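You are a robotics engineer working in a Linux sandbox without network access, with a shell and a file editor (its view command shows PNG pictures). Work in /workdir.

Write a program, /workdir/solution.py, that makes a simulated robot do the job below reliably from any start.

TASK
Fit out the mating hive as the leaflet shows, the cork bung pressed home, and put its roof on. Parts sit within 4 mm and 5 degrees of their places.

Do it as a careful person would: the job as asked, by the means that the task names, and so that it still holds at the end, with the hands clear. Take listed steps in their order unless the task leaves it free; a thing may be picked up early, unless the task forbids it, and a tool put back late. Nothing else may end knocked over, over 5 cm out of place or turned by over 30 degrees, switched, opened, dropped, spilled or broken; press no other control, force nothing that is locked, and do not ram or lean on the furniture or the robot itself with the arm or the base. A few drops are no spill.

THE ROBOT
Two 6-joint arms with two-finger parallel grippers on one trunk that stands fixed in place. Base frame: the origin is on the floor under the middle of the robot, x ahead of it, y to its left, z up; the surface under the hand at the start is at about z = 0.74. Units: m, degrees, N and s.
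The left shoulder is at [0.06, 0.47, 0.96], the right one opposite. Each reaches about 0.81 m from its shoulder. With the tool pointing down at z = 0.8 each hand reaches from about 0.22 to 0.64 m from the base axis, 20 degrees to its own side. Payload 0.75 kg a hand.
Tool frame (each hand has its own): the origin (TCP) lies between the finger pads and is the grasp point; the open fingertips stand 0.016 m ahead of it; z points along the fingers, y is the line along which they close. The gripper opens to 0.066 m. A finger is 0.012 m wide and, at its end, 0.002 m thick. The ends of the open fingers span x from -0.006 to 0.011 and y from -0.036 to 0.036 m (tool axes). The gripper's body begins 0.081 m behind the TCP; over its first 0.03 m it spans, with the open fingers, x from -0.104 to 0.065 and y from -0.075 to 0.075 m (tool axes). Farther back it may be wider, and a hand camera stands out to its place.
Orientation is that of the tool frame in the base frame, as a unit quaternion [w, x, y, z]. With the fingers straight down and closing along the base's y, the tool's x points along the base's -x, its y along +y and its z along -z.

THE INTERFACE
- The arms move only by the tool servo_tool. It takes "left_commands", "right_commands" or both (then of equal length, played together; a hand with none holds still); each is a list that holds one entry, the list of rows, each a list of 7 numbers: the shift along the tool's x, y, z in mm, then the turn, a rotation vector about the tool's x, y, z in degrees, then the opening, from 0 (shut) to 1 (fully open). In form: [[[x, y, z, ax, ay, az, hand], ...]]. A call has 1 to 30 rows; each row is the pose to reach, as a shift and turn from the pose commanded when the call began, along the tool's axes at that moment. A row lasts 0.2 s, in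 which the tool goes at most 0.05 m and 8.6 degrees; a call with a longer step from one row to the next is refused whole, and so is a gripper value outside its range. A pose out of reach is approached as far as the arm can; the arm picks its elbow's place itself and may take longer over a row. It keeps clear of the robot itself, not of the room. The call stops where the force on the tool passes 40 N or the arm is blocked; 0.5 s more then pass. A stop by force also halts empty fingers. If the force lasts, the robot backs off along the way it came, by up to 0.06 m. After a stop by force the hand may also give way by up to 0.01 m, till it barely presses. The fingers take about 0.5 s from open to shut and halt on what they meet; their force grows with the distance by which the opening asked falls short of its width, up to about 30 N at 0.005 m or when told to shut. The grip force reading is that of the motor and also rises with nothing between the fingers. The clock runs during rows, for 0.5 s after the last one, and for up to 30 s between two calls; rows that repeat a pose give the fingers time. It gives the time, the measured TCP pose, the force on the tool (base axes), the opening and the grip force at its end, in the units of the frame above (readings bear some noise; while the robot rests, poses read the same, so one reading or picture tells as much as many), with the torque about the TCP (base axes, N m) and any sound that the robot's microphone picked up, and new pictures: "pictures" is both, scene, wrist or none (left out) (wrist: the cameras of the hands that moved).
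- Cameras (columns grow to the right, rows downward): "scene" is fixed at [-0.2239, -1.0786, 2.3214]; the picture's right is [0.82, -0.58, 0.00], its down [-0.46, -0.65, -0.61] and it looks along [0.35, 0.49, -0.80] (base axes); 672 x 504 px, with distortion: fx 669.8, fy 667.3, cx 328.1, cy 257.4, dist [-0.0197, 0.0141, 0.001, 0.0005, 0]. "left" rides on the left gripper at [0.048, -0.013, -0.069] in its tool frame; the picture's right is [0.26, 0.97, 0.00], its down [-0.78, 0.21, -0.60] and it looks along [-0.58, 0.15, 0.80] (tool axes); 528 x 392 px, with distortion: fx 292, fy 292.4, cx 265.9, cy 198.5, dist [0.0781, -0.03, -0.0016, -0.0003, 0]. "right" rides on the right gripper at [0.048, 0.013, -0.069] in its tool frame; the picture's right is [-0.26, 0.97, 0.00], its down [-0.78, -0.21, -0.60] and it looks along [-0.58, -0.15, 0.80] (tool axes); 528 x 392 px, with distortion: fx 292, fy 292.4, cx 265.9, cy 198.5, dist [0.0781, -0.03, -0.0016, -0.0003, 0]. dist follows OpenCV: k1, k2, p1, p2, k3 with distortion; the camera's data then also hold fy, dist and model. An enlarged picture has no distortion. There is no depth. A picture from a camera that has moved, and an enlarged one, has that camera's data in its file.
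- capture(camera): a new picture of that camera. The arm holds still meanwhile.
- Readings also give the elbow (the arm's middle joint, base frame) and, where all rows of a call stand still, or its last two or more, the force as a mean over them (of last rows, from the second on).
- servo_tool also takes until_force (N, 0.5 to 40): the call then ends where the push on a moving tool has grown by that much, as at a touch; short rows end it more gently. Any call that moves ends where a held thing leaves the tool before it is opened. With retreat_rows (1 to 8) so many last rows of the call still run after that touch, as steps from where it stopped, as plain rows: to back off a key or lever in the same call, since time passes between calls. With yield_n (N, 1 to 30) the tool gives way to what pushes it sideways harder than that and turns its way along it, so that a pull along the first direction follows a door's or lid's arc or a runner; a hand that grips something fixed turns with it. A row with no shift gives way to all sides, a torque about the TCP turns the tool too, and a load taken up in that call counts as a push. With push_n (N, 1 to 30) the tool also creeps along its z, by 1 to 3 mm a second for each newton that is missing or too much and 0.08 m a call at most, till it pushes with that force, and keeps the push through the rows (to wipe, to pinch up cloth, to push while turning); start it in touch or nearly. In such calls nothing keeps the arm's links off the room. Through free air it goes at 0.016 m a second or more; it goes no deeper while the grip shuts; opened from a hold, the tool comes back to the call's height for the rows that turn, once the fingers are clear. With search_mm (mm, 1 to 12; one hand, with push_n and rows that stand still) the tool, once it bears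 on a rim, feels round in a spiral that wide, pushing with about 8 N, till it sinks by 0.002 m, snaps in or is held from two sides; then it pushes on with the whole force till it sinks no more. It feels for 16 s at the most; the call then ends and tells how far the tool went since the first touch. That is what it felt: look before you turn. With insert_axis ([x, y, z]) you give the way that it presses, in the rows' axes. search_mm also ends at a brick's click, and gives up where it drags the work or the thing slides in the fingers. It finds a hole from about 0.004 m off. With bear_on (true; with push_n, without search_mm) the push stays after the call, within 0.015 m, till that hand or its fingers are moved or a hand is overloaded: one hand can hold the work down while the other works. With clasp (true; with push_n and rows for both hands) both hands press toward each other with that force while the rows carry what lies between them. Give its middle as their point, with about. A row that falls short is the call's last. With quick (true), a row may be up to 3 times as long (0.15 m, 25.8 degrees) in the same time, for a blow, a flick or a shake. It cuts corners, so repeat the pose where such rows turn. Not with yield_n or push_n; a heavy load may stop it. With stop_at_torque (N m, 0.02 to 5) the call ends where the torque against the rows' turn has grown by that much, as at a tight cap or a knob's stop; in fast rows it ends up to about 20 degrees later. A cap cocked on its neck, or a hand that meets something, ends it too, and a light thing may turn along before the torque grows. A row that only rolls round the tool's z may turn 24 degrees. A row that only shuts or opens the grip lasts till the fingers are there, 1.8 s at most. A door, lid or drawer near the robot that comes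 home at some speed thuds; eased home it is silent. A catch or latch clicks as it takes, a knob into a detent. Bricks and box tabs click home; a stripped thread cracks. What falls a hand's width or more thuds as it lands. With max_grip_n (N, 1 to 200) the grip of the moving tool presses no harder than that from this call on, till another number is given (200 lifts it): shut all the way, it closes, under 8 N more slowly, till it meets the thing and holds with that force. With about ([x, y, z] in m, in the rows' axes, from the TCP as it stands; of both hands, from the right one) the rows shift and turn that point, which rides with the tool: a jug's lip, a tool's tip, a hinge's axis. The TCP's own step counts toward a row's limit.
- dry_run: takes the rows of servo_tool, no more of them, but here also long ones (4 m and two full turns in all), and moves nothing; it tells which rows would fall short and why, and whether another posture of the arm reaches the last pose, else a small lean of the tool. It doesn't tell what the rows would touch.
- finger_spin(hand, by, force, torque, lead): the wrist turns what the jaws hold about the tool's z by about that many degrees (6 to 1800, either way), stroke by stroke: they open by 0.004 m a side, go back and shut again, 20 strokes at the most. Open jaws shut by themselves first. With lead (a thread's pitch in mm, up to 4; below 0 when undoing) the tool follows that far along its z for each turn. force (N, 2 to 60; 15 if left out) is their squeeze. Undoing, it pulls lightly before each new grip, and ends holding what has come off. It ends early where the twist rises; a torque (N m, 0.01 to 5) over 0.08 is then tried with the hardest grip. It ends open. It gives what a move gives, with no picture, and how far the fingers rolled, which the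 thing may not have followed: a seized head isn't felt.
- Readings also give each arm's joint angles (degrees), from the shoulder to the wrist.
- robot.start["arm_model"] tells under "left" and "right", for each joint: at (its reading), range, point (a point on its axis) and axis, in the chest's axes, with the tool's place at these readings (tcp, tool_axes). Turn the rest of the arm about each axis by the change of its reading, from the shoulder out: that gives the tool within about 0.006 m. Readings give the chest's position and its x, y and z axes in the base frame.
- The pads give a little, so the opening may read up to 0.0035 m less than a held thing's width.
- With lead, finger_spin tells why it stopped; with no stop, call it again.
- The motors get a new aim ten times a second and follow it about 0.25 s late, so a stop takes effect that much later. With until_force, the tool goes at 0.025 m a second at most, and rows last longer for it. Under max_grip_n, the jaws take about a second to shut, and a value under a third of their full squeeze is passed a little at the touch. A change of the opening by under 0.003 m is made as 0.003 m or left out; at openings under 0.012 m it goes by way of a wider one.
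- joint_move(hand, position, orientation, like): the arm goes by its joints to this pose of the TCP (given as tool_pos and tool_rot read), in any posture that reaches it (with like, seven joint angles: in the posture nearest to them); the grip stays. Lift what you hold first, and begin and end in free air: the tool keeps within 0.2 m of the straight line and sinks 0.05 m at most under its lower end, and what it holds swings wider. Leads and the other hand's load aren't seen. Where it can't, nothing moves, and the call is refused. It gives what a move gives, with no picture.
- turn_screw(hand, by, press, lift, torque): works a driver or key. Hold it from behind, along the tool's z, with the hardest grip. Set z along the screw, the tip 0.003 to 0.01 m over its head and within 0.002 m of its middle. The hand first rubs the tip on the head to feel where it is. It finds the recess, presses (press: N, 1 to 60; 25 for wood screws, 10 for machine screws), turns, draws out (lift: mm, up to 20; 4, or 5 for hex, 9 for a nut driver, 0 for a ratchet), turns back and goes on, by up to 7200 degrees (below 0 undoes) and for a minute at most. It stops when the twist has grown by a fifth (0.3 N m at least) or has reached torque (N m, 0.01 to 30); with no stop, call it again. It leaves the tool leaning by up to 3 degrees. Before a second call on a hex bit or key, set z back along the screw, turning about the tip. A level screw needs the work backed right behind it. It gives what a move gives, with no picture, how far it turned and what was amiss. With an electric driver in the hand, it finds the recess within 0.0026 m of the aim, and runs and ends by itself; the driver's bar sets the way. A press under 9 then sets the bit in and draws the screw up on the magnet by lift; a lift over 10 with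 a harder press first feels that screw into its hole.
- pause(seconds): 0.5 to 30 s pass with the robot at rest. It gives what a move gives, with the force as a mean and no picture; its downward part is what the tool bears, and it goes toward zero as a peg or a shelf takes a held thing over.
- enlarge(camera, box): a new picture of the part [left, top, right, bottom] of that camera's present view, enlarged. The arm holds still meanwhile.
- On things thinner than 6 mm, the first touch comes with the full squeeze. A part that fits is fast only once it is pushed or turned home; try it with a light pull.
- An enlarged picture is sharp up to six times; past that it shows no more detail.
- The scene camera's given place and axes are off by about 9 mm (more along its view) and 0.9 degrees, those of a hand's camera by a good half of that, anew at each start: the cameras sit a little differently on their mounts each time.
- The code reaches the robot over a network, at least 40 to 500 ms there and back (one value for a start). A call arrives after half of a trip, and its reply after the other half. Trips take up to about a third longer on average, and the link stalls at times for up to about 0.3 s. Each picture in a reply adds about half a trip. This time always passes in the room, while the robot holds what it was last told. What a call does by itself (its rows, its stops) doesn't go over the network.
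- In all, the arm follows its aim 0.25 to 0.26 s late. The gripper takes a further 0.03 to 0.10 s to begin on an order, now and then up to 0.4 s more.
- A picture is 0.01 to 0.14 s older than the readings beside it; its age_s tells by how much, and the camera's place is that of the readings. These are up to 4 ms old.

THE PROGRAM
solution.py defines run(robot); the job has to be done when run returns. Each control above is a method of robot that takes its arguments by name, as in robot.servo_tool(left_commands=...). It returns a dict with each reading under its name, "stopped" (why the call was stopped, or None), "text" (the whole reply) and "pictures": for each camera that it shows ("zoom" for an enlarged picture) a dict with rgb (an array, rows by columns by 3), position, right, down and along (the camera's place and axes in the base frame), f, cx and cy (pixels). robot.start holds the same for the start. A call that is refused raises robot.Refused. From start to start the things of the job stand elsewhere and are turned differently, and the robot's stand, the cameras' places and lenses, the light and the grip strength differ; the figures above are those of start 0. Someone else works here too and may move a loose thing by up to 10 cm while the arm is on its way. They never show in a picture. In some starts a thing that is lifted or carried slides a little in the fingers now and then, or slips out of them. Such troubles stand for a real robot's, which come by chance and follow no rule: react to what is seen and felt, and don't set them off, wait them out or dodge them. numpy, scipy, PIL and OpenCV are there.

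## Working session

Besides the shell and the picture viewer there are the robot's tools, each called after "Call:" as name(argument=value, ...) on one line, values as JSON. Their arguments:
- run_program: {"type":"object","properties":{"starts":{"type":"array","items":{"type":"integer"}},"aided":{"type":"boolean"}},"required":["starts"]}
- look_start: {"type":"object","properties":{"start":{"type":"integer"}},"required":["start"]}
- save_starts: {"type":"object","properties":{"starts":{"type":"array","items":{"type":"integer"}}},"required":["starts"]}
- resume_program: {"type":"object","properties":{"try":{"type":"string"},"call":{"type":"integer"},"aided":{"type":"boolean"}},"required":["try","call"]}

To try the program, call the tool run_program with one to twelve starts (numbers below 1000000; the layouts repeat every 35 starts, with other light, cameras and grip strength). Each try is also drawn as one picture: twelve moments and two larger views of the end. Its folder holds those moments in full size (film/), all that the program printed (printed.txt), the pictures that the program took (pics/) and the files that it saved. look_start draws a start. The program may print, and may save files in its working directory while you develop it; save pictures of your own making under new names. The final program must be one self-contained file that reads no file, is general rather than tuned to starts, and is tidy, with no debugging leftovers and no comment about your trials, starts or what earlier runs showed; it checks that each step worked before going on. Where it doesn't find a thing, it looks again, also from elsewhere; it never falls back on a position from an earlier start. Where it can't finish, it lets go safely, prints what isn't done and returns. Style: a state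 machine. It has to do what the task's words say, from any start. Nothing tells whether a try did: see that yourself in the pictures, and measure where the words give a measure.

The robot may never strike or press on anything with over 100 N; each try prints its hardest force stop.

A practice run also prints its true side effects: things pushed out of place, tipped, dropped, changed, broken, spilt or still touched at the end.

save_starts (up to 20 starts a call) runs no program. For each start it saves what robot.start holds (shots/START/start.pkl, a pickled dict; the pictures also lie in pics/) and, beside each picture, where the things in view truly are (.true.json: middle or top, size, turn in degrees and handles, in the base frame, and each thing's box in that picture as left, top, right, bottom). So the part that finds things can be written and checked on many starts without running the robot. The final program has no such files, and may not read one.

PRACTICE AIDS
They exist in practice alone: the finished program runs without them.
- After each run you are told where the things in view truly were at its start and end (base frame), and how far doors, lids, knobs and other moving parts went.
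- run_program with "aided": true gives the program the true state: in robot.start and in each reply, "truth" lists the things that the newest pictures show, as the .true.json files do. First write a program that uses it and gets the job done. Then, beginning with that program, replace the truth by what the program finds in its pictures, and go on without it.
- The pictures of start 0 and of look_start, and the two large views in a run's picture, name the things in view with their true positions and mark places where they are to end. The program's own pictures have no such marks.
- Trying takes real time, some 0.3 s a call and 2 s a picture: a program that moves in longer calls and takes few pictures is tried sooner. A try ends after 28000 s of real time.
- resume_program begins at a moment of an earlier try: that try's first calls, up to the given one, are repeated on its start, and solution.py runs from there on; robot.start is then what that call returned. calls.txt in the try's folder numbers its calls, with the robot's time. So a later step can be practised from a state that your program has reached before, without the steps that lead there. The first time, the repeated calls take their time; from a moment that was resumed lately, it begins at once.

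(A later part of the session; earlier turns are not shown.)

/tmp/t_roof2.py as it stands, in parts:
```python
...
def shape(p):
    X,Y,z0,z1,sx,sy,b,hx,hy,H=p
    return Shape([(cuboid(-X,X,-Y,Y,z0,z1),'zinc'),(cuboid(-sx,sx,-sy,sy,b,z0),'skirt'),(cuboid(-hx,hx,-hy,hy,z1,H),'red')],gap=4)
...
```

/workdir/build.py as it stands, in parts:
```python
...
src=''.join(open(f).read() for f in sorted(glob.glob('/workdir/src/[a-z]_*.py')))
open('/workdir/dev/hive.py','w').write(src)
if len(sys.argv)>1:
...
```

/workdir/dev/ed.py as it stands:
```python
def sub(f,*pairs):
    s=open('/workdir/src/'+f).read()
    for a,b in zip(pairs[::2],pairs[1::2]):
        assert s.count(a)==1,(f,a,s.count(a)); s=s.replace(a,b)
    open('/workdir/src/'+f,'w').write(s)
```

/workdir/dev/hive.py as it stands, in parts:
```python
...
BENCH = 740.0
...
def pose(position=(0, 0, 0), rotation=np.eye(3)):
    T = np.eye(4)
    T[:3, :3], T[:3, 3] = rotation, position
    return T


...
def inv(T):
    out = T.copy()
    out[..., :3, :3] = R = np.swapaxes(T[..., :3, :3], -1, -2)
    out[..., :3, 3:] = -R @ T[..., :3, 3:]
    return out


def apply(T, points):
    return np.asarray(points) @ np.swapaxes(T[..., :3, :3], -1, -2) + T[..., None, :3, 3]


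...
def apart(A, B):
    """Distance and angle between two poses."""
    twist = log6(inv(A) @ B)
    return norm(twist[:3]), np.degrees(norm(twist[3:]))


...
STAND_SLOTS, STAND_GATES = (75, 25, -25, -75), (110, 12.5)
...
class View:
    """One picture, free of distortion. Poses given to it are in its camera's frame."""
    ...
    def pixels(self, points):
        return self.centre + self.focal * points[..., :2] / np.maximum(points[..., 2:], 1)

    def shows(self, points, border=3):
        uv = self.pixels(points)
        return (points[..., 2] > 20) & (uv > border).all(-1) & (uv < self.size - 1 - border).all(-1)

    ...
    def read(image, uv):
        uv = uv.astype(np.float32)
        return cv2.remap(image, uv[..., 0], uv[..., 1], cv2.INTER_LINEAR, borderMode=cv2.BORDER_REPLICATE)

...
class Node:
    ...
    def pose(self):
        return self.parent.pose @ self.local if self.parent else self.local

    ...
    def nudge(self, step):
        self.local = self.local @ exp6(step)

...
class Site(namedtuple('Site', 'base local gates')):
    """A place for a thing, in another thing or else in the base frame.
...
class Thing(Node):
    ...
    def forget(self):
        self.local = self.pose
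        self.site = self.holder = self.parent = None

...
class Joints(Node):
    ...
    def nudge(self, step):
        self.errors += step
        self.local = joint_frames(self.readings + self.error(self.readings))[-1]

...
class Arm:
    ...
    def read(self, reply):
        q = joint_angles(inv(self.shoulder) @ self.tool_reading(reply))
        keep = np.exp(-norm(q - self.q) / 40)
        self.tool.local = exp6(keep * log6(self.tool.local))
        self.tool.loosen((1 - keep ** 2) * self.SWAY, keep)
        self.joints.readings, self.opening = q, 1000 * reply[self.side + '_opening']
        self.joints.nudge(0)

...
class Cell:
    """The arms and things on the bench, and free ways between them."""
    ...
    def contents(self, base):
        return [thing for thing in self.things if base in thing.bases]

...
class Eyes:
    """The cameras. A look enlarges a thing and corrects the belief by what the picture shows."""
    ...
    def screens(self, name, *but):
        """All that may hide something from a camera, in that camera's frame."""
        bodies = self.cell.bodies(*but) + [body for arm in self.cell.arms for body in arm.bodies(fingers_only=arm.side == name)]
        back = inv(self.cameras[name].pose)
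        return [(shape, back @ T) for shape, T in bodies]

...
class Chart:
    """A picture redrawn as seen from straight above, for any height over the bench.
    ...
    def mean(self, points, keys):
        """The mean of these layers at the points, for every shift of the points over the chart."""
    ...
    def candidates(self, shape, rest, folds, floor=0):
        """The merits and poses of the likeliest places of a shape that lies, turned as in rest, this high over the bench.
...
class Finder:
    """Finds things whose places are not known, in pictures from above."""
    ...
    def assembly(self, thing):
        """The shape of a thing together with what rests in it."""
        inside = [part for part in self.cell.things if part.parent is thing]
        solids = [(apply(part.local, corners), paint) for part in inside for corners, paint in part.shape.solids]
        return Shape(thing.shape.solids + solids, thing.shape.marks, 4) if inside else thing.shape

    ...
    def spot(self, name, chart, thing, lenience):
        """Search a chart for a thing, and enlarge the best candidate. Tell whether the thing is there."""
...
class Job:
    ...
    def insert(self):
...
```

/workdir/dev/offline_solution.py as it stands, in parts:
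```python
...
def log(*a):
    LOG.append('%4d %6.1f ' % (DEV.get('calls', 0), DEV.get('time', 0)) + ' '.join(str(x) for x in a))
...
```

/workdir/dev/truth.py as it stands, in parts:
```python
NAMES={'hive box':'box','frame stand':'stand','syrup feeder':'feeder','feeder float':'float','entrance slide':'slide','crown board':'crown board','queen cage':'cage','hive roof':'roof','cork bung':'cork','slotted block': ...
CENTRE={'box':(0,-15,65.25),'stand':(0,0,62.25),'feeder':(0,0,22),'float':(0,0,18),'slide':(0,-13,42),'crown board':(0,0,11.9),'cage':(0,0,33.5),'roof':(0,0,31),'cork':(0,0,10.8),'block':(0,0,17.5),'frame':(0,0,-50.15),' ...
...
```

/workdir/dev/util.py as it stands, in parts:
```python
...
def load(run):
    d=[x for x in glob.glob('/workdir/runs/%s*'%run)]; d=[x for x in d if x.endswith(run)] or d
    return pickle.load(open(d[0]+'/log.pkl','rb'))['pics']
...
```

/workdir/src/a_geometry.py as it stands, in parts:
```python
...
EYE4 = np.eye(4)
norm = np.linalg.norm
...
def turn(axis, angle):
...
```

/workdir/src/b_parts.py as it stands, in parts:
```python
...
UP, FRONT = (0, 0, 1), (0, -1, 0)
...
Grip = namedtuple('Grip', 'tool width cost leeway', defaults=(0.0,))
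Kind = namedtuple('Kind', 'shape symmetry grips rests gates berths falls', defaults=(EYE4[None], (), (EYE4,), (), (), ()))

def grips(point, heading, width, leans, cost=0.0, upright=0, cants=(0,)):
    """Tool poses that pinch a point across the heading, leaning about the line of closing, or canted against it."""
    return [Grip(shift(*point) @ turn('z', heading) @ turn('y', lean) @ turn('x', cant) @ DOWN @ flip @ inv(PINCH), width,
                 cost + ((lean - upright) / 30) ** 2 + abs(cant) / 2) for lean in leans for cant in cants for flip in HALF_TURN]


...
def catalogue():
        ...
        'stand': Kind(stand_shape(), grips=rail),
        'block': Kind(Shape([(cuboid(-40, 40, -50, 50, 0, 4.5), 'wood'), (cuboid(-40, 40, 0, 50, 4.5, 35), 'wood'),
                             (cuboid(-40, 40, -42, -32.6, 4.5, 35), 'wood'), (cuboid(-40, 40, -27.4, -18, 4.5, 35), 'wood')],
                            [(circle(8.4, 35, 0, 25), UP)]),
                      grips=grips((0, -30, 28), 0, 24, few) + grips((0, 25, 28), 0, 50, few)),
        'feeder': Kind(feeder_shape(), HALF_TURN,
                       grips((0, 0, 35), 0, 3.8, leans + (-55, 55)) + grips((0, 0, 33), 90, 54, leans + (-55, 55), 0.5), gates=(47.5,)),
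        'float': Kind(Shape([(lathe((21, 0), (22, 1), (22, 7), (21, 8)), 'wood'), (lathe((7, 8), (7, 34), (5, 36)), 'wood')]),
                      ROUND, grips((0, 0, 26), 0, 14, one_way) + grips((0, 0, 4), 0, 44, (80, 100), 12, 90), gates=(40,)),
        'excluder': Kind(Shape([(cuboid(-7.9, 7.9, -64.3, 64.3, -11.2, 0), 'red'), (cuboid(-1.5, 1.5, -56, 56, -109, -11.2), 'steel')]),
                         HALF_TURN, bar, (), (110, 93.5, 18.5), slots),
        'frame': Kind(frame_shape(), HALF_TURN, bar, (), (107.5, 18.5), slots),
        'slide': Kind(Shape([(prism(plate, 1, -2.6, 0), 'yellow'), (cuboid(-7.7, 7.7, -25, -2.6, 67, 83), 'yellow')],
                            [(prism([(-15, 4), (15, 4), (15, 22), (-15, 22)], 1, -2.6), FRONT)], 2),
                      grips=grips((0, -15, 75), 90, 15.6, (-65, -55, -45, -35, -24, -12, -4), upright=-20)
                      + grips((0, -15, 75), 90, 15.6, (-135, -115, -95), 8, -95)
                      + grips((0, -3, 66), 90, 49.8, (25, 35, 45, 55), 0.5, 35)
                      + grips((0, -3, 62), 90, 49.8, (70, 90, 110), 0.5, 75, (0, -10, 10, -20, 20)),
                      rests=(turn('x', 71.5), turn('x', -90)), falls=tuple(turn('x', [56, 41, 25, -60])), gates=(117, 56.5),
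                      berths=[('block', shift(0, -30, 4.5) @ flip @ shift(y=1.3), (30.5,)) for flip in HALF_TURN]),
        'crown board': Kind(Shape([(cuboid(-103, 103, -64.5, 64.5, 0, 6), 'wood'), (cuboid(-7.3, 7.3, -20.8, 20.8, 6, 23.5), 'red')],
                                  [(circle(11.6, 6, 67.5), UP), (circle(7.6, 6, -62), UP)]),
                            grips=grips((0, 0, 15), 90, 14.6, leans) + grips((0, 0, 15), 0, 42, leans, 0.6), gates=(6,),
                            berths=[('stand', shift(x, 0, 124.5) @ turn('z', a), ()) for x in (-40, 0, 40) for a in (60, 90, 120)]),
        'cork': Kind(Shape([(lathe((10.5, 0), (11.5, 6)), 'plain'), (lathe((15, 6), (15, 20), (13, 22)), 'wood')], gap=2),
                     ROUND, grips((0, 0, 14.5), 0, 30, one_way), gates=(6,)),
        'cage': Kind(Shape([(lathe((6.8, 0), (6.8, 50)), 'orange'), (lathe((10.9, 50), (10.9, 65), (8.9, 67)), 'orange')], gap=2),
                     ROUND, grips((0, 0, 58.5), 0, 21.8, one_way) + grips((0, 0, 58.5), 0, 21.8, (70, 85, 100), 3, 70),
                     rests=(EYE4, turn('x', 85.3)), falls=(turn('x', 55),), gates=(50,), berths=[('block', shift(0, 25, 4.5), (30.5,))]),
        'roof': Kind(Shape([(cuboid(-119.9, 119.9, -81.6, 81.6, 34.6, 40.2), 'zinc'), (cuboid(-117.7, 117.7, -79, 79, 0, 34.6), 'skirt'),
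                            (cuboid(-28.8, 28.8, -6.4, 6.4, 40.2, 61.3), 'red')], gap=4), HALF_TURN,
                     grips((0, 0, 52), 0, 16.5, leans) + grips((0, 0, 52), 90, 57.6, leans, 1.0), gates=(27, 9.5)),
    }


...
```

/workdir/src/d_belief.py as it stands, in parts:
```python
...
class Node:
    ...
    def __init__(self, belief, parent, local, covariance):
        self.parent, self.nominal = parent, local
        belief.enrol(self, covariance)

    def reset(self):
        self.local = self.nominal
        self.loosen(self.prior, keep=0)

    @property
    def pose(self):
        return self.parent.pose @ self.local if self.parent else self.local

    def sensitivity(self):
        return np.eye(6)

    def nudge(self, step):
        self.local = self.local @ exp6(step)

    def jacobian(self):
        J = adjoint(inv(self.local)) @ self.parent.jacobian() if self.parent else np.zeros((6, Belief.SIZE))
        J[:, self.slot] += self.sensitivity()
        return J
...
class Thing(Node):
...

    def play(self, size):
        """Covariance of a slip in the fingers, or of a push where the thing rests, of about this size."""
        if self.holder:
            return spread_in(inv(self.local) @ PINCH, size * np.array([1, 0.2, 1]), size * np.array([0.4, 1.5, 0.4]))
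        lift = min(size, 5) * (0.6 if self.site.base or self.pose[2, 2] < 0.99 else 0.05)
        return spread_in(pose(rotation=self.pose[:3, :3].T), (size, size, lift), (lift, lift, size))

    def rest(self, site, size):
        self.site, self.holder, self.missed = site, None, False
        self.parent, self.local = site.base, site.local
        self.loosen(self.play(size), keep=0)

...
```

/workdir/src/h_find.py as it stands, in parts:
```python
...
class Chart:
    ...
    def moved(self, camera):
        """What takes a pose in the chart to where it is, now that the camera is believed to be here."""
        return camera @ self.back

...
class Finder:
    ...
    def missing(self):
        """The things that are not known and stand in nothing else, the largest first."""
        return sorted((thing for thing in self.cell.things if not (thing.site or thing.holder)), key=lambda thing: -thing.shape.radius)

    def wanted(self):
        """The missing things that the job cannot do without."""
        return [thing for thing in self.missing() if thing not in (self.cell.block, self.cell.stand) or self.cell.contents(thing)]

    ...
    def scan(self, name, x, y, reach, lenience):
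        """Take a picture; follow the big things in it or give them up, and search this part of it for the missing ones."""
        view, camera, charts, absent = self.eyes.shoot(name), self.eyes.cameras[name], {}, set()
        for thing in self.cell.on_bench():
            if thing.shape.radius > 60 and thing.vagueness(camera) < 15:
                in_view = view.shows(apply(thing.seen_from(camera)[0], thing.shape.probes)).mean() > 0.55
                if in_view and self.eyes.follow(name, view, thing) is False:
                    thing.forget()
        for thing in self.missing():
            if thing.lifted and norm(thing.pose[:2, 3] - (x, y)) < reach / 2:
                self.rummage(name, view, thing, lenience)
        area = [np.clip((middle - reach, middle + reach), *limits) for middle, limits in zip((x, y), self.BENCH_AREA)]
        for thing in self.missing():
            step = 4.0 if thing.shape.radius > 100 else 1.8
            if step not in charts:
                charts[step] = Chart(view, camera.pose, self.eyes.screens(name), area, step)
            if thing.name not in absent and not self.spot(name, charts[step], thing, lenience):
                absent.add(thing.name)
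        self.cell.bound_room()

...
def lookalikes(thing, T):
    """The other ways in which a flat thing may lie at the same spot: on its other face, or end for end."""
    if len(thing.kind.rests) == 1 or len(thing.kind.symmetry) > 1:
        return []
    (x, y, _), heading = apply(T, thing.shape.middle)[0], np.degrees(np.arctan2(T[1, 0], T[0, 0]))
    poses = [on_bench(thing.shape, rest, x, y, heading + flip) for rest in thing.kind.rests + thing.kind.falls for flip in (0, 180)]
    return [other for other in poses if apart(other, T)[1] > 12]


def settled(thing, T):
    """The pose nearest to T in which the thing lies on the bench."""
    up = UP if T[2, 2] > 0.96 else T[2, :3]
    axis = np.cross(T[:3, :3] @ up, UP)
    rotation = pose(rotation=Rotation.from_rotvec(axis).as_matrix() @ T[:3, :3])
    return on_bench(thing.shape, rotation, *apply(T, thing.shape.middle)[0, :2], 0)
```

```bash
cd /workdir; cp -r src /tmp/src_024; cat dev/t_stand.py | head -30; cp /tmp/src_020/h_find.py src/h_find.py; cp /tmp/src_020/a_geometry.py src/a_geometry.py
python3 - <<'E'
import sys; sys.path.insert(0,'/workdir/dev')
from ed import sub
sub('h_find.py',
"return [thing for thing in self.missing() if thing is not self.cell.block]",
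"return [thing for thing in self.missing() if thing not in (self.cell.block, self.cell.stand) or self.cell.contents(thing)]",
"        for rest in thing.kind.rests + thing.kind.falls:\n            folds","        for rest in thing.lies:\n            folds",
"""        tries = [chart.moved(camera.pose) @ T for merit, T in sorted(candidates, key=lambda c: -c[0]) if merit > 0.33]
""","""        least = 0.2 if thing is self.cell.stand else 0.33       # the stand is wood on wood
        tries = [chart.moved(camera.pose) @ T for merit, T in sorted(candidates, key=lambda c: -c[0]) if merit > least]
""",
"step = 4.0 if thing.shape.radius > 100 else 1.8","step = 4.0 if thing.shape.radius > 75 else 1.8",
"for rest in thing.kind.rests + thing.kind.falls for flip","for rest in thing.lies for flip",
"""    up = min((rest[2, :3] for rest in thing.kind.rests + thing.kind.falls), key=lambda up: norm(up - T[2, :3]))
    if abs(up[2]) < 0.99:
        up = T[2, :3]
""","""    up = UP if T[2, 2] > 0.96 else T[2, :3]
""")
sub('d_belief.py',"""    def play(self, size):""","""    @property
    def lies(self):
        \"\"\"The ways in which the thing may lie on the bench.\"\"\"
        return self.kind.rests + self.kind.slants + self.kind.falls * self.lifted

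    def play(self, size):""")
sub('b_parts.py',
"Kind = namedtuple('Kind', 'shape symmetry grips rests gates berths falls', defaults=(EYE4[None], (), (EYE4,), (), (), ()))",
"Kind = namedtuple('Kind', 'shape symmetry grips rests gates berths slants falls', defaults=(EYE4[None], (), (EYE4,), (), (), (), ()))",
"grips((0, 0, 26), 0, 14, one_way) + grips((0, 0, 4), 0, 44, (80, 100), 12, 90), gates","grips((0, 0, 26), 0, 14, one_way), gates",
"(110, 93.5, 18.5), slots)","(110, 93.5, 18.5), slots, falls=(turn('y', 86.3),))",
"(107.5, 18.5), slots)","(107.5, 18.5), slots, falls=(turn('y', 88.6),))",
"falls=tuple(turn('x', [56","slants=tuple(turn('x', [56",
"falls=(turn('x', 55),)","slants=(turn('x', 55),)",
"grips((0, 0, 14.5), 0, 30, one_way), gates=(6,))","grips((0, 0, 14.5), 0, 30, one_way), gates=(6,), falls=(turn('x', 90),))")
E
python3 build.py; diff /tmp/src_020/h_find.py src/h_find.py; grep -n "falls\|slants" src/*.py | cut -c1-120
```

```text
import pickle,cv2,sys
from hive import *
P=pickle.load(open('/workdir/runs/021_start20/log.pkl','rb'))['pics']
kinds=catalogue(); shape=kinds['stand'].shape
T0=shift(408,219,740)@turn('z',-96)
for k,p in enumerate(P):
    if k<136 or not p['fits']: continue
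    rgb=cv2.imdecode(p['jpg'],1)[...,::-1]; view=View(np.ascontiguousarray(rgb),p['focal'],p['centre']); C=p['fits'][0]['C']
    M=inv(C)@T0; share=view.shows(apply(M,shape.probes)).mean()
    if share<0.7: continue
    chart=Chart(view,C,[],[(240,700),(-100,500)],4.0)
    c=chart.candidates(shape,EYE4,360)
    m=view.match(shape,M,spread(5,3),[])
    print(k,'share %.2f'%share,[( '%.2f'%a, T[:2,3].round()) for a,T in c[:3]], m and '%.2f'%m.score, m and [view.painted(apply(m.pose,pts),paint) for paint,pts in shape.spots().items()])
86c86
<         return [thing for thing in self.missing() if thing is not self.cell.block]
---
>         return [thing for thing in self.missing() if thing not in (self.cell.block, self.cell.stand) or self.cell.contents(thing)]
112c112
<         for rest in thing.kind.rests + thing.kind.falls:
---
>         for rest in thing.lies:
115c115,116
<         tries = [chart.moved(camera.pose) @ T for merit, T in sorted(candidates, key=lambda c: -c[0]) if merit > 0.33]
---
>         least = 0.2 if thing is self.cell.stand else 0.33       # the stand is wood on wood
>         tries = [chart.moved(camera.pose) @ T for merit, T in sorted(candidates, key=lambda c: -c[0]) if merit > least]
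142c143
<             step = 4.0 if thing.shape.radius > 100 else 1.8
---
>             step = 4.0 if thing.shape.radius > 75 else 1.8
199c200
<     poses = [on_bench(thing.shape, rest, x, y, heading + flip) for rest in thing.kind.rests + thing.kind.falls for flip in (0, 180)]
---
>     poses = [on_bench(thing.shape, rest, x, y, heading + flip) for rest in thing.lies for flip in (0, 180)]
205,207c206
<     up = min((rest[2, :3] for rest in thing.kind.rests + thing.kind.falls), key=lambda up: norm(up - T[2, :3]))
<     if abs(up[2]) < 0.99:
<         up = T[2, :3]
---
>     up = UP if T[2, 2] > 0.96 else T[2, :3]
src/b_parts.py:13:Kind = namedtuple('Kind', 'shape symmetry grips rests gates berths slants falls', defaults=(EYE4[None]
src/b_parts.py:97:                         HALF_TURN, bar, (), (110, 93.5, 18.5), slots, falls=(turn('y', 86.3),)),
src/b_parts.py:98:        'frame': Kind(frame_shape(), HALF_TURN, bar, (), (107.5, 18.5), slots, falls=(turn('y', 88.6),
src/b_parts.py:105:                      rests=(turn('x', 71.5), turn('x', -90)), slants=tuple(turn('x', [56, 41, 25, -6
src/b_parts.py:112:                     ROUND, grips((0, 0, 14.5), 0, 30, one_way), gates=(6,), falls=(turn('x', 90),)),
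src/b_parts.py:115:                     rests=(EYE4, turn('x', 85.3)), slants=(turn('x', 55),), gates=(50,), berths=[('b
src/d_belief.py:127:        return self.kind.rests + self.kind.slants + self.kind.falls * self.lifted
src/e_arm.py:21:    """Joint angles, elbow up, for a tool pose from the shoulder; the arm is straight where it falls sho
```

```bash
cd /workdir; cat dev/t_scan.py | head -50; sed -n 60,175p src/e_arm.py; cat dev/truth.py
```

```text
"""t_scan.py RUN pic... : run Finder.scan on raw overview pictures of a run (zoom = upsampled crop)"""
from fake import *
import json
run=sys.argv[1]; n=int(run.split('start')[-1]); d='/workdir/runs/%s/pics/'%run
def pic(f):
    p=json.load(open(d+f+'.json')); p['rgb']=cv2.imread(d+f+'.png')[...,::-1].copy(); return p
cell=Cell(types.SimpleNamespace(start=pickle.load(open(f'/workdir/shots/{n%35}/start.pkl','rb')))); eyes=Eyes(cell); F=Finder(cell,eyes)
truth=[t for c,tr in pickle.load(open('/workdir/runs/%s/log.pkl'%run,'rb'))['history'][:60] for t in tr]
for th,x in zip(cell.parts[3:7],STAND_SLOTS): th.rest(Site(cell.stand,shift(x,0,BAR_TOP),STAND_GATES),.8)
_try=F.try_at
def try_at(name,view,shape,T,size):
    r=_try(name,view,shape,T,size)
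    if r[1] and shape.marks and shape.radius<70: W=eyes.cameras[name].pose@r[1].pose; print('    ',len(shape.solids),size,'%.2f %.2f'%(r[0],r[1].score),apply(W,shape.middle)[0].round(),'tilt %.0f'%np.degrees(np.arctan2(W[2,1],W[2,2])),'yaw %.0f'%np.degrees(np.arctan2(W[1,0],W[0,0])))
    return r
F.try_at=try_at
for f in sys.argv[2:]:
    p=pic(f); side=f.split('_')[1]; arm=cell.arms[side=='right']; C=camera_reading(p); full=View.of(p)
    arm.joints.readings=joint_angles(inv(arm.shoulder)@C@inv(arm.mount)); arm.joints.nudge(0)
    arm.other.joints.readings=arm.other.solve(shift(240,560*arm.other.sign,1080)@turn('y',-15)@DOWN); arm.other.joints.nudge(0)
    def shoot(name,points=None,margin=0):
        if points is None: return full
        uv=full.pixels(points); c=(uv.min(0)+uv.max(0))/2; k=min(3,380/(np.ptp(uv,axis=0).max()+30)); k=max(k,1)
        A=np.array([[k,0,264-k*c[0]],[0,k,196-k*c[1]]]); return View(cv2.warpAffine(full.rgb,A,(528,392),flags=cv2.INTER_CUBIC,borderMode=cv2.BORDER_REPLICATE),full.focal*k,k*full.centre+A[:,2])
    eyes.shoot=shoot; x,y=(C[:3,3]+C[:3,2]*(BENCH-C[2,3])/C[2,2])[:2]; t0=time.time(); before=set(F.missing()); F.scan(side,x,y,300,0)
    for th in before-set(F.missing()):
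        m=apply(th.pose,CENTRE[th.name])[0]; ts=[t for t in truth if NAMES.get(t['name'])==th.name]
        t=min(ts,key=lambda t:norm(np.array(t['centre'])*1000-m)) if ts else None
        print(f,th.name,t and (m-np.array(t['centre'])*1000).round(),t and t['tilt'],'%.0f'%np.degrees(np.arccos(th.pose[2,2])))
    print(f,'%.0fs'%(time.time()-t0),[t.name for t in F.missing()])
def finger_solids(side, half_opening, fat=0.0):
    def section(z):
        x0, x1, y0, y1 = finger_section(z)
        return cuboid(x0 - fat, x1 + fat, side * (half_opening + y0 - fat), side * (half_opening + y1 + fat), z, z + fat)
    return [(np.vstack([section(16), section(-36)]), 'black'),
            (np.vstack([section(z) for z in (-36, -44, -53, -82)]), 'plain')]


@lru_cache(maxsize=None)
def finger_balls(opening):
    """Points all over both fingers."""
    points = []
    for z in (16, 13, 10, 7, 3, -1, -6, -11, -17, -23, -29, -36, -44, -53, -65):
        x0, x1, y0, y1 = finger_section(z)
        points += [(x, side * (opening / 2 + y), z) for x in np.linspace(x0, x1, 3 if z > -15 else 4) for y in (y0, y1) for side in (-1, 1)]
    return np.array(points)


class Joints(Node):
    """The pose that the motors' readings give, corrected for each joint's offset and its give under weight."""

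    def __init__(self, belief, parent, readings):
        self.parent, self.readings = parent, readings
        root = np.diag([0.3, 0.45, 0.3, 1.9, 1.4, 1.9, 0, 0.15, 0.15, 0.25, 0.2, 0.1])
        root[0, 3] = -0.5           # the waist's offset partly makes up for the forearm's
        belief.enrol(self, root @ root.T)

    def reset(self):
        self.errors = np.zeros(12)
        self.loosen(self.prior, keep=0)
        self.nudge(0)

    def error(self, q):
        return self.errors[:6] + self.errors[6:] * weight_on_joints(joint_frames(q))

    def nudge(self, step):
        self.errors += step
        self.local = joint_frames(self.readings + self.error(self.readings))[-1]

    def sensitivity(self):
        frames = joint_frames(self.readings + self.error(self.readings))
        J = np.radians([adjoint(inv(frames[-1]) @ frame)[:, 3 + axis] for frame, axis in zip(frames, (2, 1, 1, 2, 1, 2))]).T
        return np.c_[J, J * weight_on_joints(frames)]


class Stopped(Exception):
    """The robot cut a move short."""


class Arm:
    """One arm. It aims past each joint's friction, and learns how far from every free move."""
    SWAY = spread(0.4, 0.12)

    def __init__(self, robot, belief, side):
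        self.robot, self.side, self.sign = robot, side, 1 if side == 'left' else -1
        model = robot.start['arm_model'][side]
        self.shoulder = shift(*1000 * (np.array(robot.start['chest position']) + model['point'][1]))
        tool = self.tool_reading(robot.start)
        self.mount = inv(tool) @ camera_reading(robot.start['pictures'][side])
        self.base = Node(belief, None, self.shoulder, spread(2.5, 0.28))
        self.joints = Joints(belief, self.base, joint_angles(inv(self.shoulder) @ tool))
        self.flange = Node(belief, self.joints, EYE4, spread(1.3, 0.15))
        self.tool = Node(belief, self.flange, EYE4, self.SWAY)
        self.camera = Node(belief, self.tool, self.mount, spread((3, 3, 7), 0.4))
        self.opening, self.jaws = 1000 * robot.start[side + '_opening'], OPEN
        self.other = self.held = self.grip = None
        self.calibrated = self.creeping = self.snapped = False
        self.wider, self.play_doubt = np.zeros(6), np.tile(np.diag([0.5, 0.02]), (6, 1, 1))
        self.aim = self.q + self.play(self.q)[0]
        self.fingers = [Shape(finger_solids(side, 0, 0.7), gap=50) for side in (-1, 1)]
        y = -13 * self.sign
        self.palm = Shape([(cuboid(*size), 'hand') for size in (
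            (-20, 20, -73, 73, -101, -72), (-30, 30, -30, 30, -215, -100), (-106, -20, -24, 24, -133, -90),
            (20, 66, y - 9, y + 9, -88, -66))], gap=50)
        self.link = Shape([(cuboid(-28, 28, -35, 35, -30, FORE), 'link')], gap=100)
        self.palm_balls = np.array([(0, v, -87, 24) for v in range(-56, 57, 28)] + [(0, 0, z, 38) for z in range(-125, -210, -25)]
                                   + [(-82, v, -111, 32) for v in (-8, 8)] + [(-45, 0, -115, 22), (55, y, -77, 16), (32, y, -80, 12)], float)

    # -- where the arm is, and where it would be

    @property
    def q(self):
        return self.joints.readings

    def tool_reading(self, reply):
        w, x, y, z = reply[self.side + '_tool_rot']
        return pose(1000 * np.array(reply[self.side + '_tool_pos']), Rotation.from_quat([x, y, z, w]).as_matrix())

    def read(self, reply):
        q = joint_angles(inv(self.shoulder) @ self.tool_reading(reply))
        keep = np.exp(-norm(q - self.q) / 40)
        self.tool.local = exp6(keep * log6(self.tool.local))
        self.tool.loosen((1 - keep ** 2) * self.SWAY, keep)
        self.joints.readings, self.opening = q, 1000 * reply[self.side + '_opening']
        self.joints.nudge(0)

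    def unlearn(self):
        """Drop what the pictures have taught about how the arm and its camera differ from their readings."""
        self.calibrated = False
        for node in (self.base, self.joints, self.flange, self.camera):
            node.reset()

    def frames(self, q):
        """Upper arm, forearm and tool as they truly stand at these readings."""
        frames = joint_frames(q + self.joints.error(q))
        return self.base.local @ frames[1], self.base.local @ frames[2], self.base.local @ frames[6] @ self.flange.local @ self.tool.local

    def solve(self, T):
        """The readings at which the tool truly is at T."""
        q = joint_angles(inv(self.base.local) @ T @ inv(self.flange.local @ self.tool.local))
        return q - self.joints.error(q - self.joints.errors[:6])

    def hand_bodies(self, tool, opening):
        return [(shape, tool @ shift(y=side * opening / 2)) for shape, side in zip(self.fingers, (-1, 1))] + [(self.palm, tool)]

    def bodies(self, q=None, fingers_only=False):
NAMES={'hive box':'box','frame stand':'stand','syrup feeder':'feeder','feeder float':'float','entrance slide':'slide','crown board':'crown board','queen cage':'cage','hive roof':'roof','cork bung':'cork','slotted block':'block','comb frame':'frame','queen excluder':'excluder'}
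CENTRE={'box':(0,-15,65.25),'stand':(0,0,62.25),'feeder':(0,0,22),'float':(0,0,18),'slide':(0,-13,42),'crown board':(0,0,11.9),'cage':(0,0,33.5),'roof':(0,0,31),'cork':(0,0,10.8),'block':(0,0,17.5),'frame':(0,0,-50.15),'excluder':(0,0,-54.5)}
def true_pose(t):
    n=NAMES[t['name']]; tilt=t['tilt']
    if n=='slide' and tilt==90: tilt=-90
    return shift(*np.array(t['centre'])*1000)@turn('z',t['yaw'])@turn('x',tilt if tilt and abs(tilt)>20 else 0)@shift(*-np.array(CENTRE[n],float))
```

```bash
cd /workdir; cat > dev/t_fall.py <<'E'
"""regular search on the pictures saved by drops.py: the lost thing, and the stand with what is left in it"""
import pickle,types,sys,time,glob
from hive import *
exec(open('truth.py').read())
np.set_printoptions(precision=1,suppress=True,linewidth=200)
mode=sys.argv[1]
for run in sys.argv[2:]:
  n=int(run.split('start')[-1])
  for d in pickle.load(open(f'/workdir/runs/{run}/log.pkl','rb'))['data'] or []:
    cell=Cell(types.SimpleNamespace(start=pickle.load(open(f'/workdir/shots/{n%35 if n%35<32 else 0}/start.pkl','rb')))); eyes=Eyes(cell); F=Finder(cell,eyes)
    for arm,(q,o,T) in zip(cell.arms,d['arms']):
        arm.joints.readings=q; arm.opening=o; arm.joints.nudge(0); arm.tool.local=inv(arm.flange.pose)@T
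    cam=eyes.cameras[d['name']]; cam.local=inv(cam.parent.pose)@d['C']
    S=d['things'][1][2]
    for t,(nm,known,T) in zip(cell.things,d['things']):
        t.forget(); t.local=T
        if known:
            if nm in('frame','excluder') and abs((inv(S)@T)[1,3])<4 and abs((inv(S)@T)[0,3])<90: t.rest(Site(cell.stand,inv(S)@T,STAND_GATES),.8)
            else: t.rest(Site(None,T,()),2)
    full=View(d['rgb'],d['focal'],d['centre'])
    def shoot(name,points=None,margin=0):
        if points is None: return full
        uv=full.pixels(points); c=(uv.min(0)+uv.max(0))/2; k=min(3,380/(np.ptp(uv,axis=0).max()+30)); k=max(k,1)
        A=np.array([[k,0,264-k*c[0]],[0,k,196-k*c[1]]]); return View(cv2.warpAffine(full.rgb,A,(528,392),flags=cv2.INTER_CUBIC,borderMode=cv2.BORDER_REPLICATE),full.focal*k,k*full.centre+A[:,2])
    eyes.shoot=shoot; C=d['C']; x,y=(C[:3,3]+C[:3,2]*(BENCH-C[2,3])/C[2,2])[:2]
    thing=cell.stand if mode=='stand' else cell.things[d['thing']]
    was=thing.pose
    if mode=='stand':
        if full.shows(apply(inv(C)@was,thing.shape.probes)).mean()<.6: continue
        thing.forget()
    thing.lifted=True
    tried=[]; _try=F.try_at
    def try_at(name,view,shape,T,size):
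        r=_try(name,view,shape,T,size); tried.append('%.0f:%s'%(size,'%.2f'%r[1].score if r[1] else '-')); return r
    F.try_at=try_at
    area=[np.clip((m-300,m+300),*l) for m,l in zip((x,y),F.BENCH_AREA)]
    chart=Chart(full,C,eyes.screens(d['name']),area,4.0 if thing.shape.radius>75 else 1.8)
    if mode=='stand': cs=chart.candidates(F.assembly(thing),EYE4,360); tried.append(str([('%.2f'%a,round(apart(T,was)[0])) for a,T in cs[:3]]))
    r=F.spot(d['name'],chart,thing,0)
    ts=[t for t in d['truth'] if NAMES.get(t['name'])==thing.name]; m=apply(thing.pose,CENTRE[thing.name])[0]
    print(run,d['call'],thing.name,len(cell.contents(thing)),r,[((m-np.array(t['centre'])*1000).round() if r else np.round(t['centre'],2),t['tilt']) for t in ts if t['tilt']>10 or thing.name!='frame'],'%.0f'%np.degrees(np.arccos(np.clip(thing.pose[2,2],-1,1))),*tried)
E
cd dev; R="024_start55 024_start211 024_start212 024_start215 024_start217 024_start220 024_start237"; (OMP_NUM_THREADS=1 python3 t_fall.py stand $R > /tmp/f1.txt 2>&1 & OMP_NUM_THREADS=1 python3 t_fall.py thing $R > /tmp/f2.txt 2>&1; wait); cut -c1-220 /tmp/f1.txt; echo; cut -c1-200 /tmp/f2.txt
```

```text
024_start55 112 stand 4 True [(array([-2.,  3.,  0.]), 0)] 0 [('0.62', 4), ('0.35', 50), ('0.34', 50)] 5:0.66 5:0.46 5:0.51 5:0.51 5:0.67 5:0.45 2:0.66
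024_start55 117 stand 4 True [(array([-1.,  4.,  0.]), 0)] 0 [('0.46', 3), ('0.29', 149), ('0.29', 51)] 5:0.64 5:0.09 5:0.46 5:0.09 5:0.62 5:0.11 2:0.62
024_start55 319 stand 3 False [(array([0.4, 0.2, 0.8]), 0)] 0 [('0.25', 2), ('0.22', 163), ('0.22', 202)] 5:0.48 5:0.17 5:- 5:- 5:0.38 5:- 2:0.48
024_start55 333 stand 3 False [(array([0.4, 0.2, 0.8]), 0)] 0 [('0.20', 269), ('0.20', 170), ('0.20', 174)]
024_start211 435 stand 1 True [(array([3., 1., 0.]), 0)] 0 [('0.26', 10), ('0.23', 12), ('0.21', 35)] 5:0.58 5:0.58 5:0.22 5:0.22 5:0.41 5:0.41 2:0.59
024_start215 321 stand 2 True [(array([ 3., -0.,  0.]), 0)] 0 [('0.32', 97), ('0.31', 1), ('0.23', 49)] 5:0.40 5:0.64 5:0.34 5:0.17 5:0.18 5:0.32 2:0.65
024_start215 345 stand 2 True [(array([ 4., -1.,  0.]), 0)] 0 [('0.29', 6), ('0.26', 52), ('0.25', 100)] 5:0.62 5:0.36 5:0.40 5:0.12 5:0.31 5:0.32 2:0.64
024_start220 382 stand 3 False [(array([0.5, 0.2, 0.8]), 0)] 0 [('0.19', 99), ('0.18', 129), ('0.18', 137)]
024_start220 386 stand 3 False [(array([0.5, 0.2, 0.8]), 0)] 0 [('0.21', 134), ('0.21', 204), ('0.21', 144)] 5:0.14 5:0.20 5:0.18 5:- 5:0.15 5:-
024_start220 407 stand 3 False [(array([0.5, 0.2, 0.8]), 0)] 0 [('0.34', 1), ('0.33', 51), ('0.26', 48)] 5:- 5:- 5:- 5:0.16 5:- 5:0.39
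024_start220 424 stand 3 False [(array([0.5, 0.2, 0.8]), 0)] 0 [('0.20', 140), ('0.20', 128), ('0.17', 198)] 5:0.17 5:0.13
024_start220 551 stand 1 True [(array([-0., -1.,  0.]), 0)] 0 [('0.26', 24), ('0.25', 15), ('0.23', 26)] 5:0.38 5:0.60 5:0.12 5:0.19 5:0.38 5:0.46 2:0.62
024_start220 565 stand 1 True [(array([-0., -0.,  0.]), 0)] 0 [('0.27', 38), ('0.23', 2), ('0.23', 35)] 5:0.14 5:0.60 5:0.23 5:0.10 5:0.12 5:0.39 2:0.62
024_start220 583 stand 0 True [(array([ 1., -0.,  0.]), 0)] 0 [('0.23', 3), ('0.21', 36), ('0.20', 171)] 5:0.57 5:- 5:0.57 5:0.37 2:0.59
024_start220 1016 stand 0 False [(array([0.5, 0.1, 0.8]), 0)] 0 [('0.25', 190), ('0.24', 187), ('0.23', 188)] 5:0.22 5:0.20 5:0.23 5:0.19 5:0.22 5:0.21
024_start220 1272 stand 0 False [(array([0.5, 0.1, 0.8]), 0)] 0 [('0.23', 412), ('0.22', 386), ('0.19', 430)] 5:0.21 5:0.18 5:0.20 5:0.18
024_start220 1327 stand 0 False [(array([0.5, 0.1, 0.8]), 0)] 0 [('0.22', 3), ('0.22', 18), ('0.21', 145)] 5:0.57 5:0.56 5:0.20 5:0.20 5:0.57 5:0.57 2:0.50
024_start220 1354 stand 0 False [(array([0.5, 0.1, 0.8]), 0)] 0 [('0.23', 3), ('0.22', 146), ('0.21', 17)] 5:0.57 5:0.20 5:0.57 5:0.21 5:0.57 5:0.20 2:0.52
024_start220 1371 stand 0 False [(array([0.5, 0.1, 0.8]), 0)] 0 [('0.23', 18), ('0.22', 3), ('0.21', 142)] 5:0.57 5:0.56 5:0.19 5:0.20 5:0.57 5:0.56 2:0.50
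024_start237 312 stand 3 True [(array([3., 1., 0.]), 0)] 0 [('0.37', 1), ('0.33', 48), ('0.31', 101)] 5:0.63 5:0.47 5:0.34 5:0.42 5:0.54 5:0.37 2:0.62
024_start237 318 stand 3 True [(array([3., 2., 0.]), 0)] 0 [('0.33', 14), ('0.24', 56), ('0.24', 112)] 5:0.29 5:0.21 5:0.12 5:0.10 5:0.63 5:0.10 2:0.62
024_start237 323 stand 3 True [(array([4., 0., 0.]), 0)] 0 [('0.43', 3), ('0.41', 46), ('0.32', 52)] 5:0.60 5:0.55 5:0.44 5:0.30 5:0.50 5:0.49 2:0.53
024_start237 329 stand 3 False [(array([0.4, 0.3, 0.8]), 0)] 0 [('0.27', 102), ('0.24', 146), ('0.24', 82)] 5:0.12 5:0.07 5:0.14 5:0.10 5:0.15 5:0.09
024_start237 334 stand 3 True [(array([3., 1., 0.]), 0)] 0 [('0.38', 2), ('0.37', 38), ('0.28', 47)] 5:0.61 5:0.31 5:0.42 5:0.15 5:0.50 5:0.30 2:0.57
024_start237 337 stand 3 True [(array([2., 2., 0.]), 0)] 0 [('0.29', 3), ('0.29', 46), ('0.29', 11)] 5:0.60 5:0.61 5:0.69 5:0.32 5:0.67 5:0.57 2:0.60
024_start237 356 stand 3 False [(array([0.4, 0.3, 0.8]), 0)] 0 [('0.29', 3), ('0.26', 47), ('0.24', 167)] 5:0.55 5:- 5:0.15 5:0.43 5:0.65 5:- 2:0.43
024_start237 375 stand 3 True [(array([2., 2., 0.]), 0)] 0 [('0.32', 47), ('0.29', 21), ('0.28', 11)] 5:0.61 5:0.54 5:0.38 5:0.67 5:0.57 5:0.41 2:0.58
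024_start237 410 stand 3 True [(array([ 5., -0.,  0.]), 0)] 0 [('0.33', 6), ('0.30', 50), ('0.28', 32)] 5:0.64 5:0.55 5:0.55 5:0.60 5:0.56 5:0.53 2:0.60
024_start237 452 stand 3 True [(array([2., 3., 0.]), 0)] 0 [('0.32', 22), ('0.31', 4), ('0.29', 44)] 5:0.47 5:0.60 5:- 5:0.50 5:0.44 5:0.64 2:0.57
024_start237 471 stand 3 True [(array([1., 2., 0.]), 0)] 0 [('0.29', 22), ('0.29', 50), ('0.29', 49)] 5:0.53 5:0.41 5:0.60 5:0.67 5:0.39 5:- 2:0.59
024_start237 506 stand 2 True [(array([1., 2., 0.]), 0)] 0 [('0.37', 1), ('0.34', 99), ('0.34', 143)] 5:0.60 5:0.34 5:0.18 5:0.21 5:0.35 5:0.13 2:0.59
024_start237 521 stand 2 False [(array([0.4, 0.3, 0.8]), 0)] 0 [('0.36', 101), ('0.31', 138), ('0.30', 118)] 5:0.38 5:0.19 5:0.37 5:- 5:0.16 5:0.13

024_start55 112 cork 0 False [(array([0.4, 0.1, 0.8]), 90)] 0 3:0.26 3:0.31 3:0.25 3:0.30
024_start55 117 cork 0 False [(array([0.4, 0.1, 0.8]), 90)] 0 3:0.39 3:0.29 3:0.23 3:0.31 2:0.36
024_start55 251 float 0 True [(array([ 1.,  7., -0.]), 0), (array([-130., -438.,  -82.]), 0)] 0 3:0.65 2:0.59
024_start55 319 excluder 0 False [(array([0.4, 0.2, 0.9]), 86)] 0 5:0.26 5:0.32 5:0.22 5:0.31
024_start55 333 excluder 0 False [(array([0.4, 0.2, 0.9]), 86)] 14 5:0.22 5:- 5:0.29 5:0.36
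024_start55 337 excluder 0 False [(array([0.4, 0.2, 0.9]), 86)] 14 5:0.23 5:- 5:0.27
024_start55 356 excluder 0 False [(array([0.4, 0.2, 0.9]), 86)] 52 5:0.43 5:0.44 5:0.42 5:0.41 2:0.42
024_start55 360 excluder 0 False [(array([0.4, 0.2, 0.9]), 86)] 52 5:- 5:- 5:- 5:-
024_start211 128 float 0 False [(array([ 0.5, -0.6,  0.8]), 0), (array([ 0.5, -0.3,  0.8]), 0)] 0
024_start211 132 float 0 False [(array([ 0.5, -0.6,  0.8]), 0), (array([ 0.5, -0.3,  0.8]), 0)] 0
024_start211 140 float 0 False [(array([ 0.5, -0.6,  0.8]), 0), (array([ 0.5, -0.3,  0.8]), 0)] 0
024_start211 175 float 0 False [(array([ 0.4, -0.2,  0.8]), 119), (array([ 0.5, -0.3,  0.8]), 0)] 0
024_start211 179 float 0 False [(array([ 0.4, -0.2,  0.8]), 119), (array([ 0.5, -0.3,  0.8]), 0)] 0
024_start211 187 float 0 False [(array([ 0.4, -0.2,  0.8]), 119), (array([ 0.5, -0.3,  0.8]), 0)] 0
024_start211 192 float 0 False [(array([ 0.4, -0.2,  0.8]), 119), (array([ 0.5, -0.3,  0.8]), 0)] 0
024_start211 435 frame 0 False [] 0
024_start211 775 slide 0 True [(array([ -0.,  19., -10.]), 90)] 72 3:0.69 3:0.68 3:0.58 3:0.41 2:0.56 3:0.53 3:0.52 3:0.40 3:0.43 3:0.36 3:0.33 3:0.27 3:0.26 3:0.22 3:0.30 3:0.41
024_start211 812 frame 0 False [(array([ 0.5, -0.3,  0.8]), 12)] 1
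024_start212 105 float 0 False [(array([ 0.5, -0.2,  0.8]), 119), (array([ 0.4, -0.4,  0.8]), 0)] 0
024_start212 112 float 0 False [(array([ 0.5, -0.2,  0.8]), 119), (array([ 0.4, -0.4,  0.8]), 0)] 0
024_start212 116 float 0 False [(array([ 0.5, -0.2,  0.8]), 119), (array([ 0.4, -0.4,  0.8]), 0)] 0
024_start215 98 float 0 True [(array([177.,  26.,  -0.]), 0), (array([ 7.,  2., -0.]), 0)] 0 3:0.53 2:0.51
024_start215 321 frame 0 False [(array([ 0.4, -0.2,  0.9]), 87)] 0
024_start215 345 frame 0 False [(array([ 0.4, -0.2,  0.9]), 87)] 26
024_start217 70 feeder 0 False [(array([ 0.6, -0.2,  0.9]), 26)] 0 3:-
024_start217 77 feeder 0 False [(array([ 0.6, -0.2,  0.9]), 26)] 0 3:- 3:-
024_start217 86 feeder 0 False [(array([ 0.6, -0.2,  0.9]), 26)] 0
024_start220 84 cork 0 False [(array([ 0.5, -0.6,  0.8]), 0)] 0 3:0.30 3:0.33 3:0.30 3:0.22
024_start220 89 cork 0 False [(array([ 0.5, -0.6,  0.8]), 0)] 0 3:0.26 3:0.20 3:0.23 3:0.23
024_start220 133 feeder 0 True [(array([8., 2., 0.]), 0)] 0 3:0.72 3:0.42 3:0.36 3:0.40 2:0.69
024_start220 161 feeder 0 True [(array([4., 1., 0.]), 0)] 0 3:0.70 3:0.42 3:0.42 3:0.36 2:0.67
024_start220 368 excluder 0 True [(array([ 2., -2.,  1.]), 86)] 85 5:0.67 5:0.43 5:0.32 5:0.27 2:0.63
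024_start220 382 excluder 0 False [(array([ 0.5, -0.3,  0.7]), 86)] 5 5:0.18 5:0.17 5:-
024_start220 386 excluder 0 False [(array([ 0.5, -0.3,  0.7]), 86)] 5 5:- 5:- 5:-
024_start220 407 excluder 0 False [(array([ 0.5, -0.3,  0.7]), 86)] 0 5:- 5:- 5:-
024_start220 411 excluder 0 False [(array([ 0.5, -0.3,  0.7]), 86)] 0 5:- 5:- 5:- 5:-
024_start220 424 excluder 0 False [(array([ 0.5, -0.3,  0.7]), 86)] 74 5:0.41 5:- 5:-
024_start220 551 frame 0 False [(array([0.5, 0.2, 0.9]), 131)] 0
024_start220 565 frame 0 False [(array([0.6, 0.2, 0.9]), 132)] 27
024_start220 583 frame 0 False [(array([0.6, 0.2, 0.9]), 132)] 12
024_start220 977 cork 0 False [(array([ 0.5, -0.6,  0.8]), 0)] 90 3:- 3:0.34 3:- 3:0.26
024_start220 1001 cork 0 False [(array([ 0.5, -0.6,  0.8]), 0)] 72 3:0.42 3:0.35 3:- 3:- 2:0.41
024_start220 1005 cork 0 False [(array([ 0.5, -0.6,  0.8]), 0)] 72 3:- 3:- 3:0.34 3:-
024_start220 1016 cork 0 False [(array([ 0.5, -0.6,  0.8]), 0)] 68 3:0.37 3:0.24 3:0.37 3:-
024_start220 1020 cork 0 False [(array([ 0.5, -0.6,  0.8]), 0)] 68 3:0.48 3:- 3:0.37 3:- 2:0.35
024_start220 1039 cork 0 False [(array([ 0.5, -0.6,  0.8]), 0)] 68 3:- 3:- 3:- 3:-
024_start220 1086 cork 0 False [(array([ 0.5, -0.6,  0.8]), 0)] 88 3:0.31 3:- 3:0.33 3:0.33
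024_start220 1090 cork 0 False [(array([ 0.5, -0.6,  0.8]), 0)] 88 3:- 3:- 3:- 3:-
024_start220 1094 cork 0 False [(array([ 0.5, -0.6,  0.8]), 0)] 88 3:- 3:- 3:0.40 3:- 2:0.34
024_start220 1111 cork 0 False [(array([ 0.5, -0.6,  0.8]), 0)] 91 3:- 3:0.30 3:0.28 3:-
024_start220 1130 cork 0 False [(array([ 0.5, -0.6,  0.8]), 0)] 71 3:- 3:0.27 3:0.28 3:-
024_start220 1134 cork 0 False [(array([ 0.5, -0.6,  0.8]), 0)] 71 3:0.24 3:0.23 3:- 3:0.22
024_start220 1145 cork 0 False [(array([ 0.5, -0.6,  0.8]), 0)] 71 3:- 3:- 3:- 3:-
024_start220 1162 cork 0 False [(array([ 0.5, -0.6,  0.8]), 0)] 92 3:0.25 3:- 3:- 3:0.28
024_start220 1165 cork 0 False [(array([ 0.5, -0.6,  0.8]), 0)] 92 3:- 3:- 3:- 3:-
024_start220 1217 cork 0 False [(array([ 0.5, -0.6,  0.8]), 0)] 66 3:- 3:0.36 3:- 3:0.33
024_start220 1221 cork 0 False [(array([ 0.5, -0.6,  0.8]), 0)] 66 3:- 3:- 3:- 3:-
024_start220 1236 cork 0 False [(array([ 0.5, -0.6,  0.8]), 0)] 90 3:- 3:0.35 3:0.32 3:0.31
024_start220 1240 cork 0 False [(array([ 0.5, -0.6,  0.8]), 0)] 90 3:- 3:- 3:- 3:-
024_start220 1244 cork 0 False [(array([ 0.5, -0.6,  0.8]), 0)] 90 3:- 3:- 3:- 3:-
024_start220 1258 cork 0 False [(array([ 0.5, -0.6,  0.8]), 0)] 98 3:0.24 3:0.28 3:0.29 3:0.27
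024_start220 1261 cork 0 False [(array([ 0.5, -0.6,  0.8]), 0)] 98 3:- 3:- 3:- 3:-
024_start220 1267 cork 0 False [(array([ 0.5, -0.6,  0.8]), 0)] 98 3:- 3:- 3:- 3:-
024_start220 1272 cork 0 False [(array([ 0.5, -0.6,  0.8]), 0)] 98 3:0.25 3:0.33 3:0.21 3:0.24
024_start220 1327 cork 0 False [(array([ 0.5, -0.6,  0.8]), 0)] 67 3:- 3:0.27 3:0.23 3:0.20
024_start220 1354 cork 0 False [(array([ 0.5, -0.6,  0.8]), 0)] 91 3:0.23 3:0.25 3:0.26 3:0.22
024_start220 1371 cork 0 False [(array([ 0.5, -0.6,  0.8]), 0)] 87 3:0.25 3:0.28 3:0.21 3:0.24
024_start220 1473 cage 0 False [(array([ 0.3, -0.1,  0.9]), 0)] 0 3:- 3:- 3:- 3:-
024_start220 1481 cage 0 False [(array([ 0.3, -0.1,  0.9]), 0)] 0 3:- 3:- 3:- 3:-
024_start220 1493 cage 0 False [(array([ 0.3, -0.1,  0.9]), 0)] 0 3:- 3:- 3:- 3:-
024_start220 2181 roof 0 False [(array([ 0.4, -0.2,  0.8]), 59)] 3 5:- 5:0.30 5:- 5:0.28
024_start237 236 float 0 True [(array([ 1.,  2., -0.]), 0), (array([-101., -350.,  -82.]), 0)] 0 3:0.67 2:0.62
024_start237 312 excluder 0 True [(array([3., 2., 0.]), 86)] 86 5:0.69 5:- 5:0.37 5:0.34 2:0.61
024_start237 318 excluder 0 False [(array([0.6, 0.1, 0.7]), 86)] 0 5:0.71 5:- 5:- 5:- 2:0.46
024_start237 323 excluder 0 True [(array([3., 2., 2.]), 86)] 86 5:0.66 5:0.23 5:- 2:0.56
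024_start237 329 excluder 0 False [(array([0.6, 0.1, 0.7]), 86)] 0 5:0.72 5:- 5:- 5:- 2:0.48
024_start237 334 excluder 0 True [(array([3., 2., 2.]), 86)] 88 5:0.62 5:- 5:- 5:0.33 2:0.55
024_start237 337 excluder 0 False [(array([0.6, 0.1, 0.7]), 86)] 0 5:- 5:- 5:0.38
024_start237 356 excluder 0 False [(array([0.6, 0.1, 0.7]), 86)] 44 5:0.41 5:0.42 5:- 5:0.41 2:0.41
024_start237 360 excluder 0 False [(array([0.6, 0.1, 0.7]), 86)] 44 5:- 5:0.35 5:0.28 5:-
024_start237 375 excluder 0 False [(array([0.6, 0.1, 0.7]), 86)] 44 5:- 5:- 5:0.22
024_start237 389 excluder 0 False [(array([0.6, 0.1, 0.7]), 86)] 88 5:0.39 5:- 5:- 5:-
024_start237 410 excluder 0 False [(array([0.6, 0.1, 0.7]), 86)] 0 5:0.23 5:- 5:- 5:-
024_start237 452 excluder 0 False [(array([0.6, 0.1, 0.7]), 86)] 28 5:- 5:- 5:0.21
024_start237 471 excluder 0 False [(array([0.6, 0.1, 0.7]), 86)] 28 5:- 5:- 5:-
024_start237 506 frame 0 False [(array([0.4, 0.1, 0.8]), 86)] 0 5:- 5:- 5:-
024_start237 521 frame 0 False [(array([0.4, 0.1, 0.8]), 86)] 33 5:- 5:0.33
```

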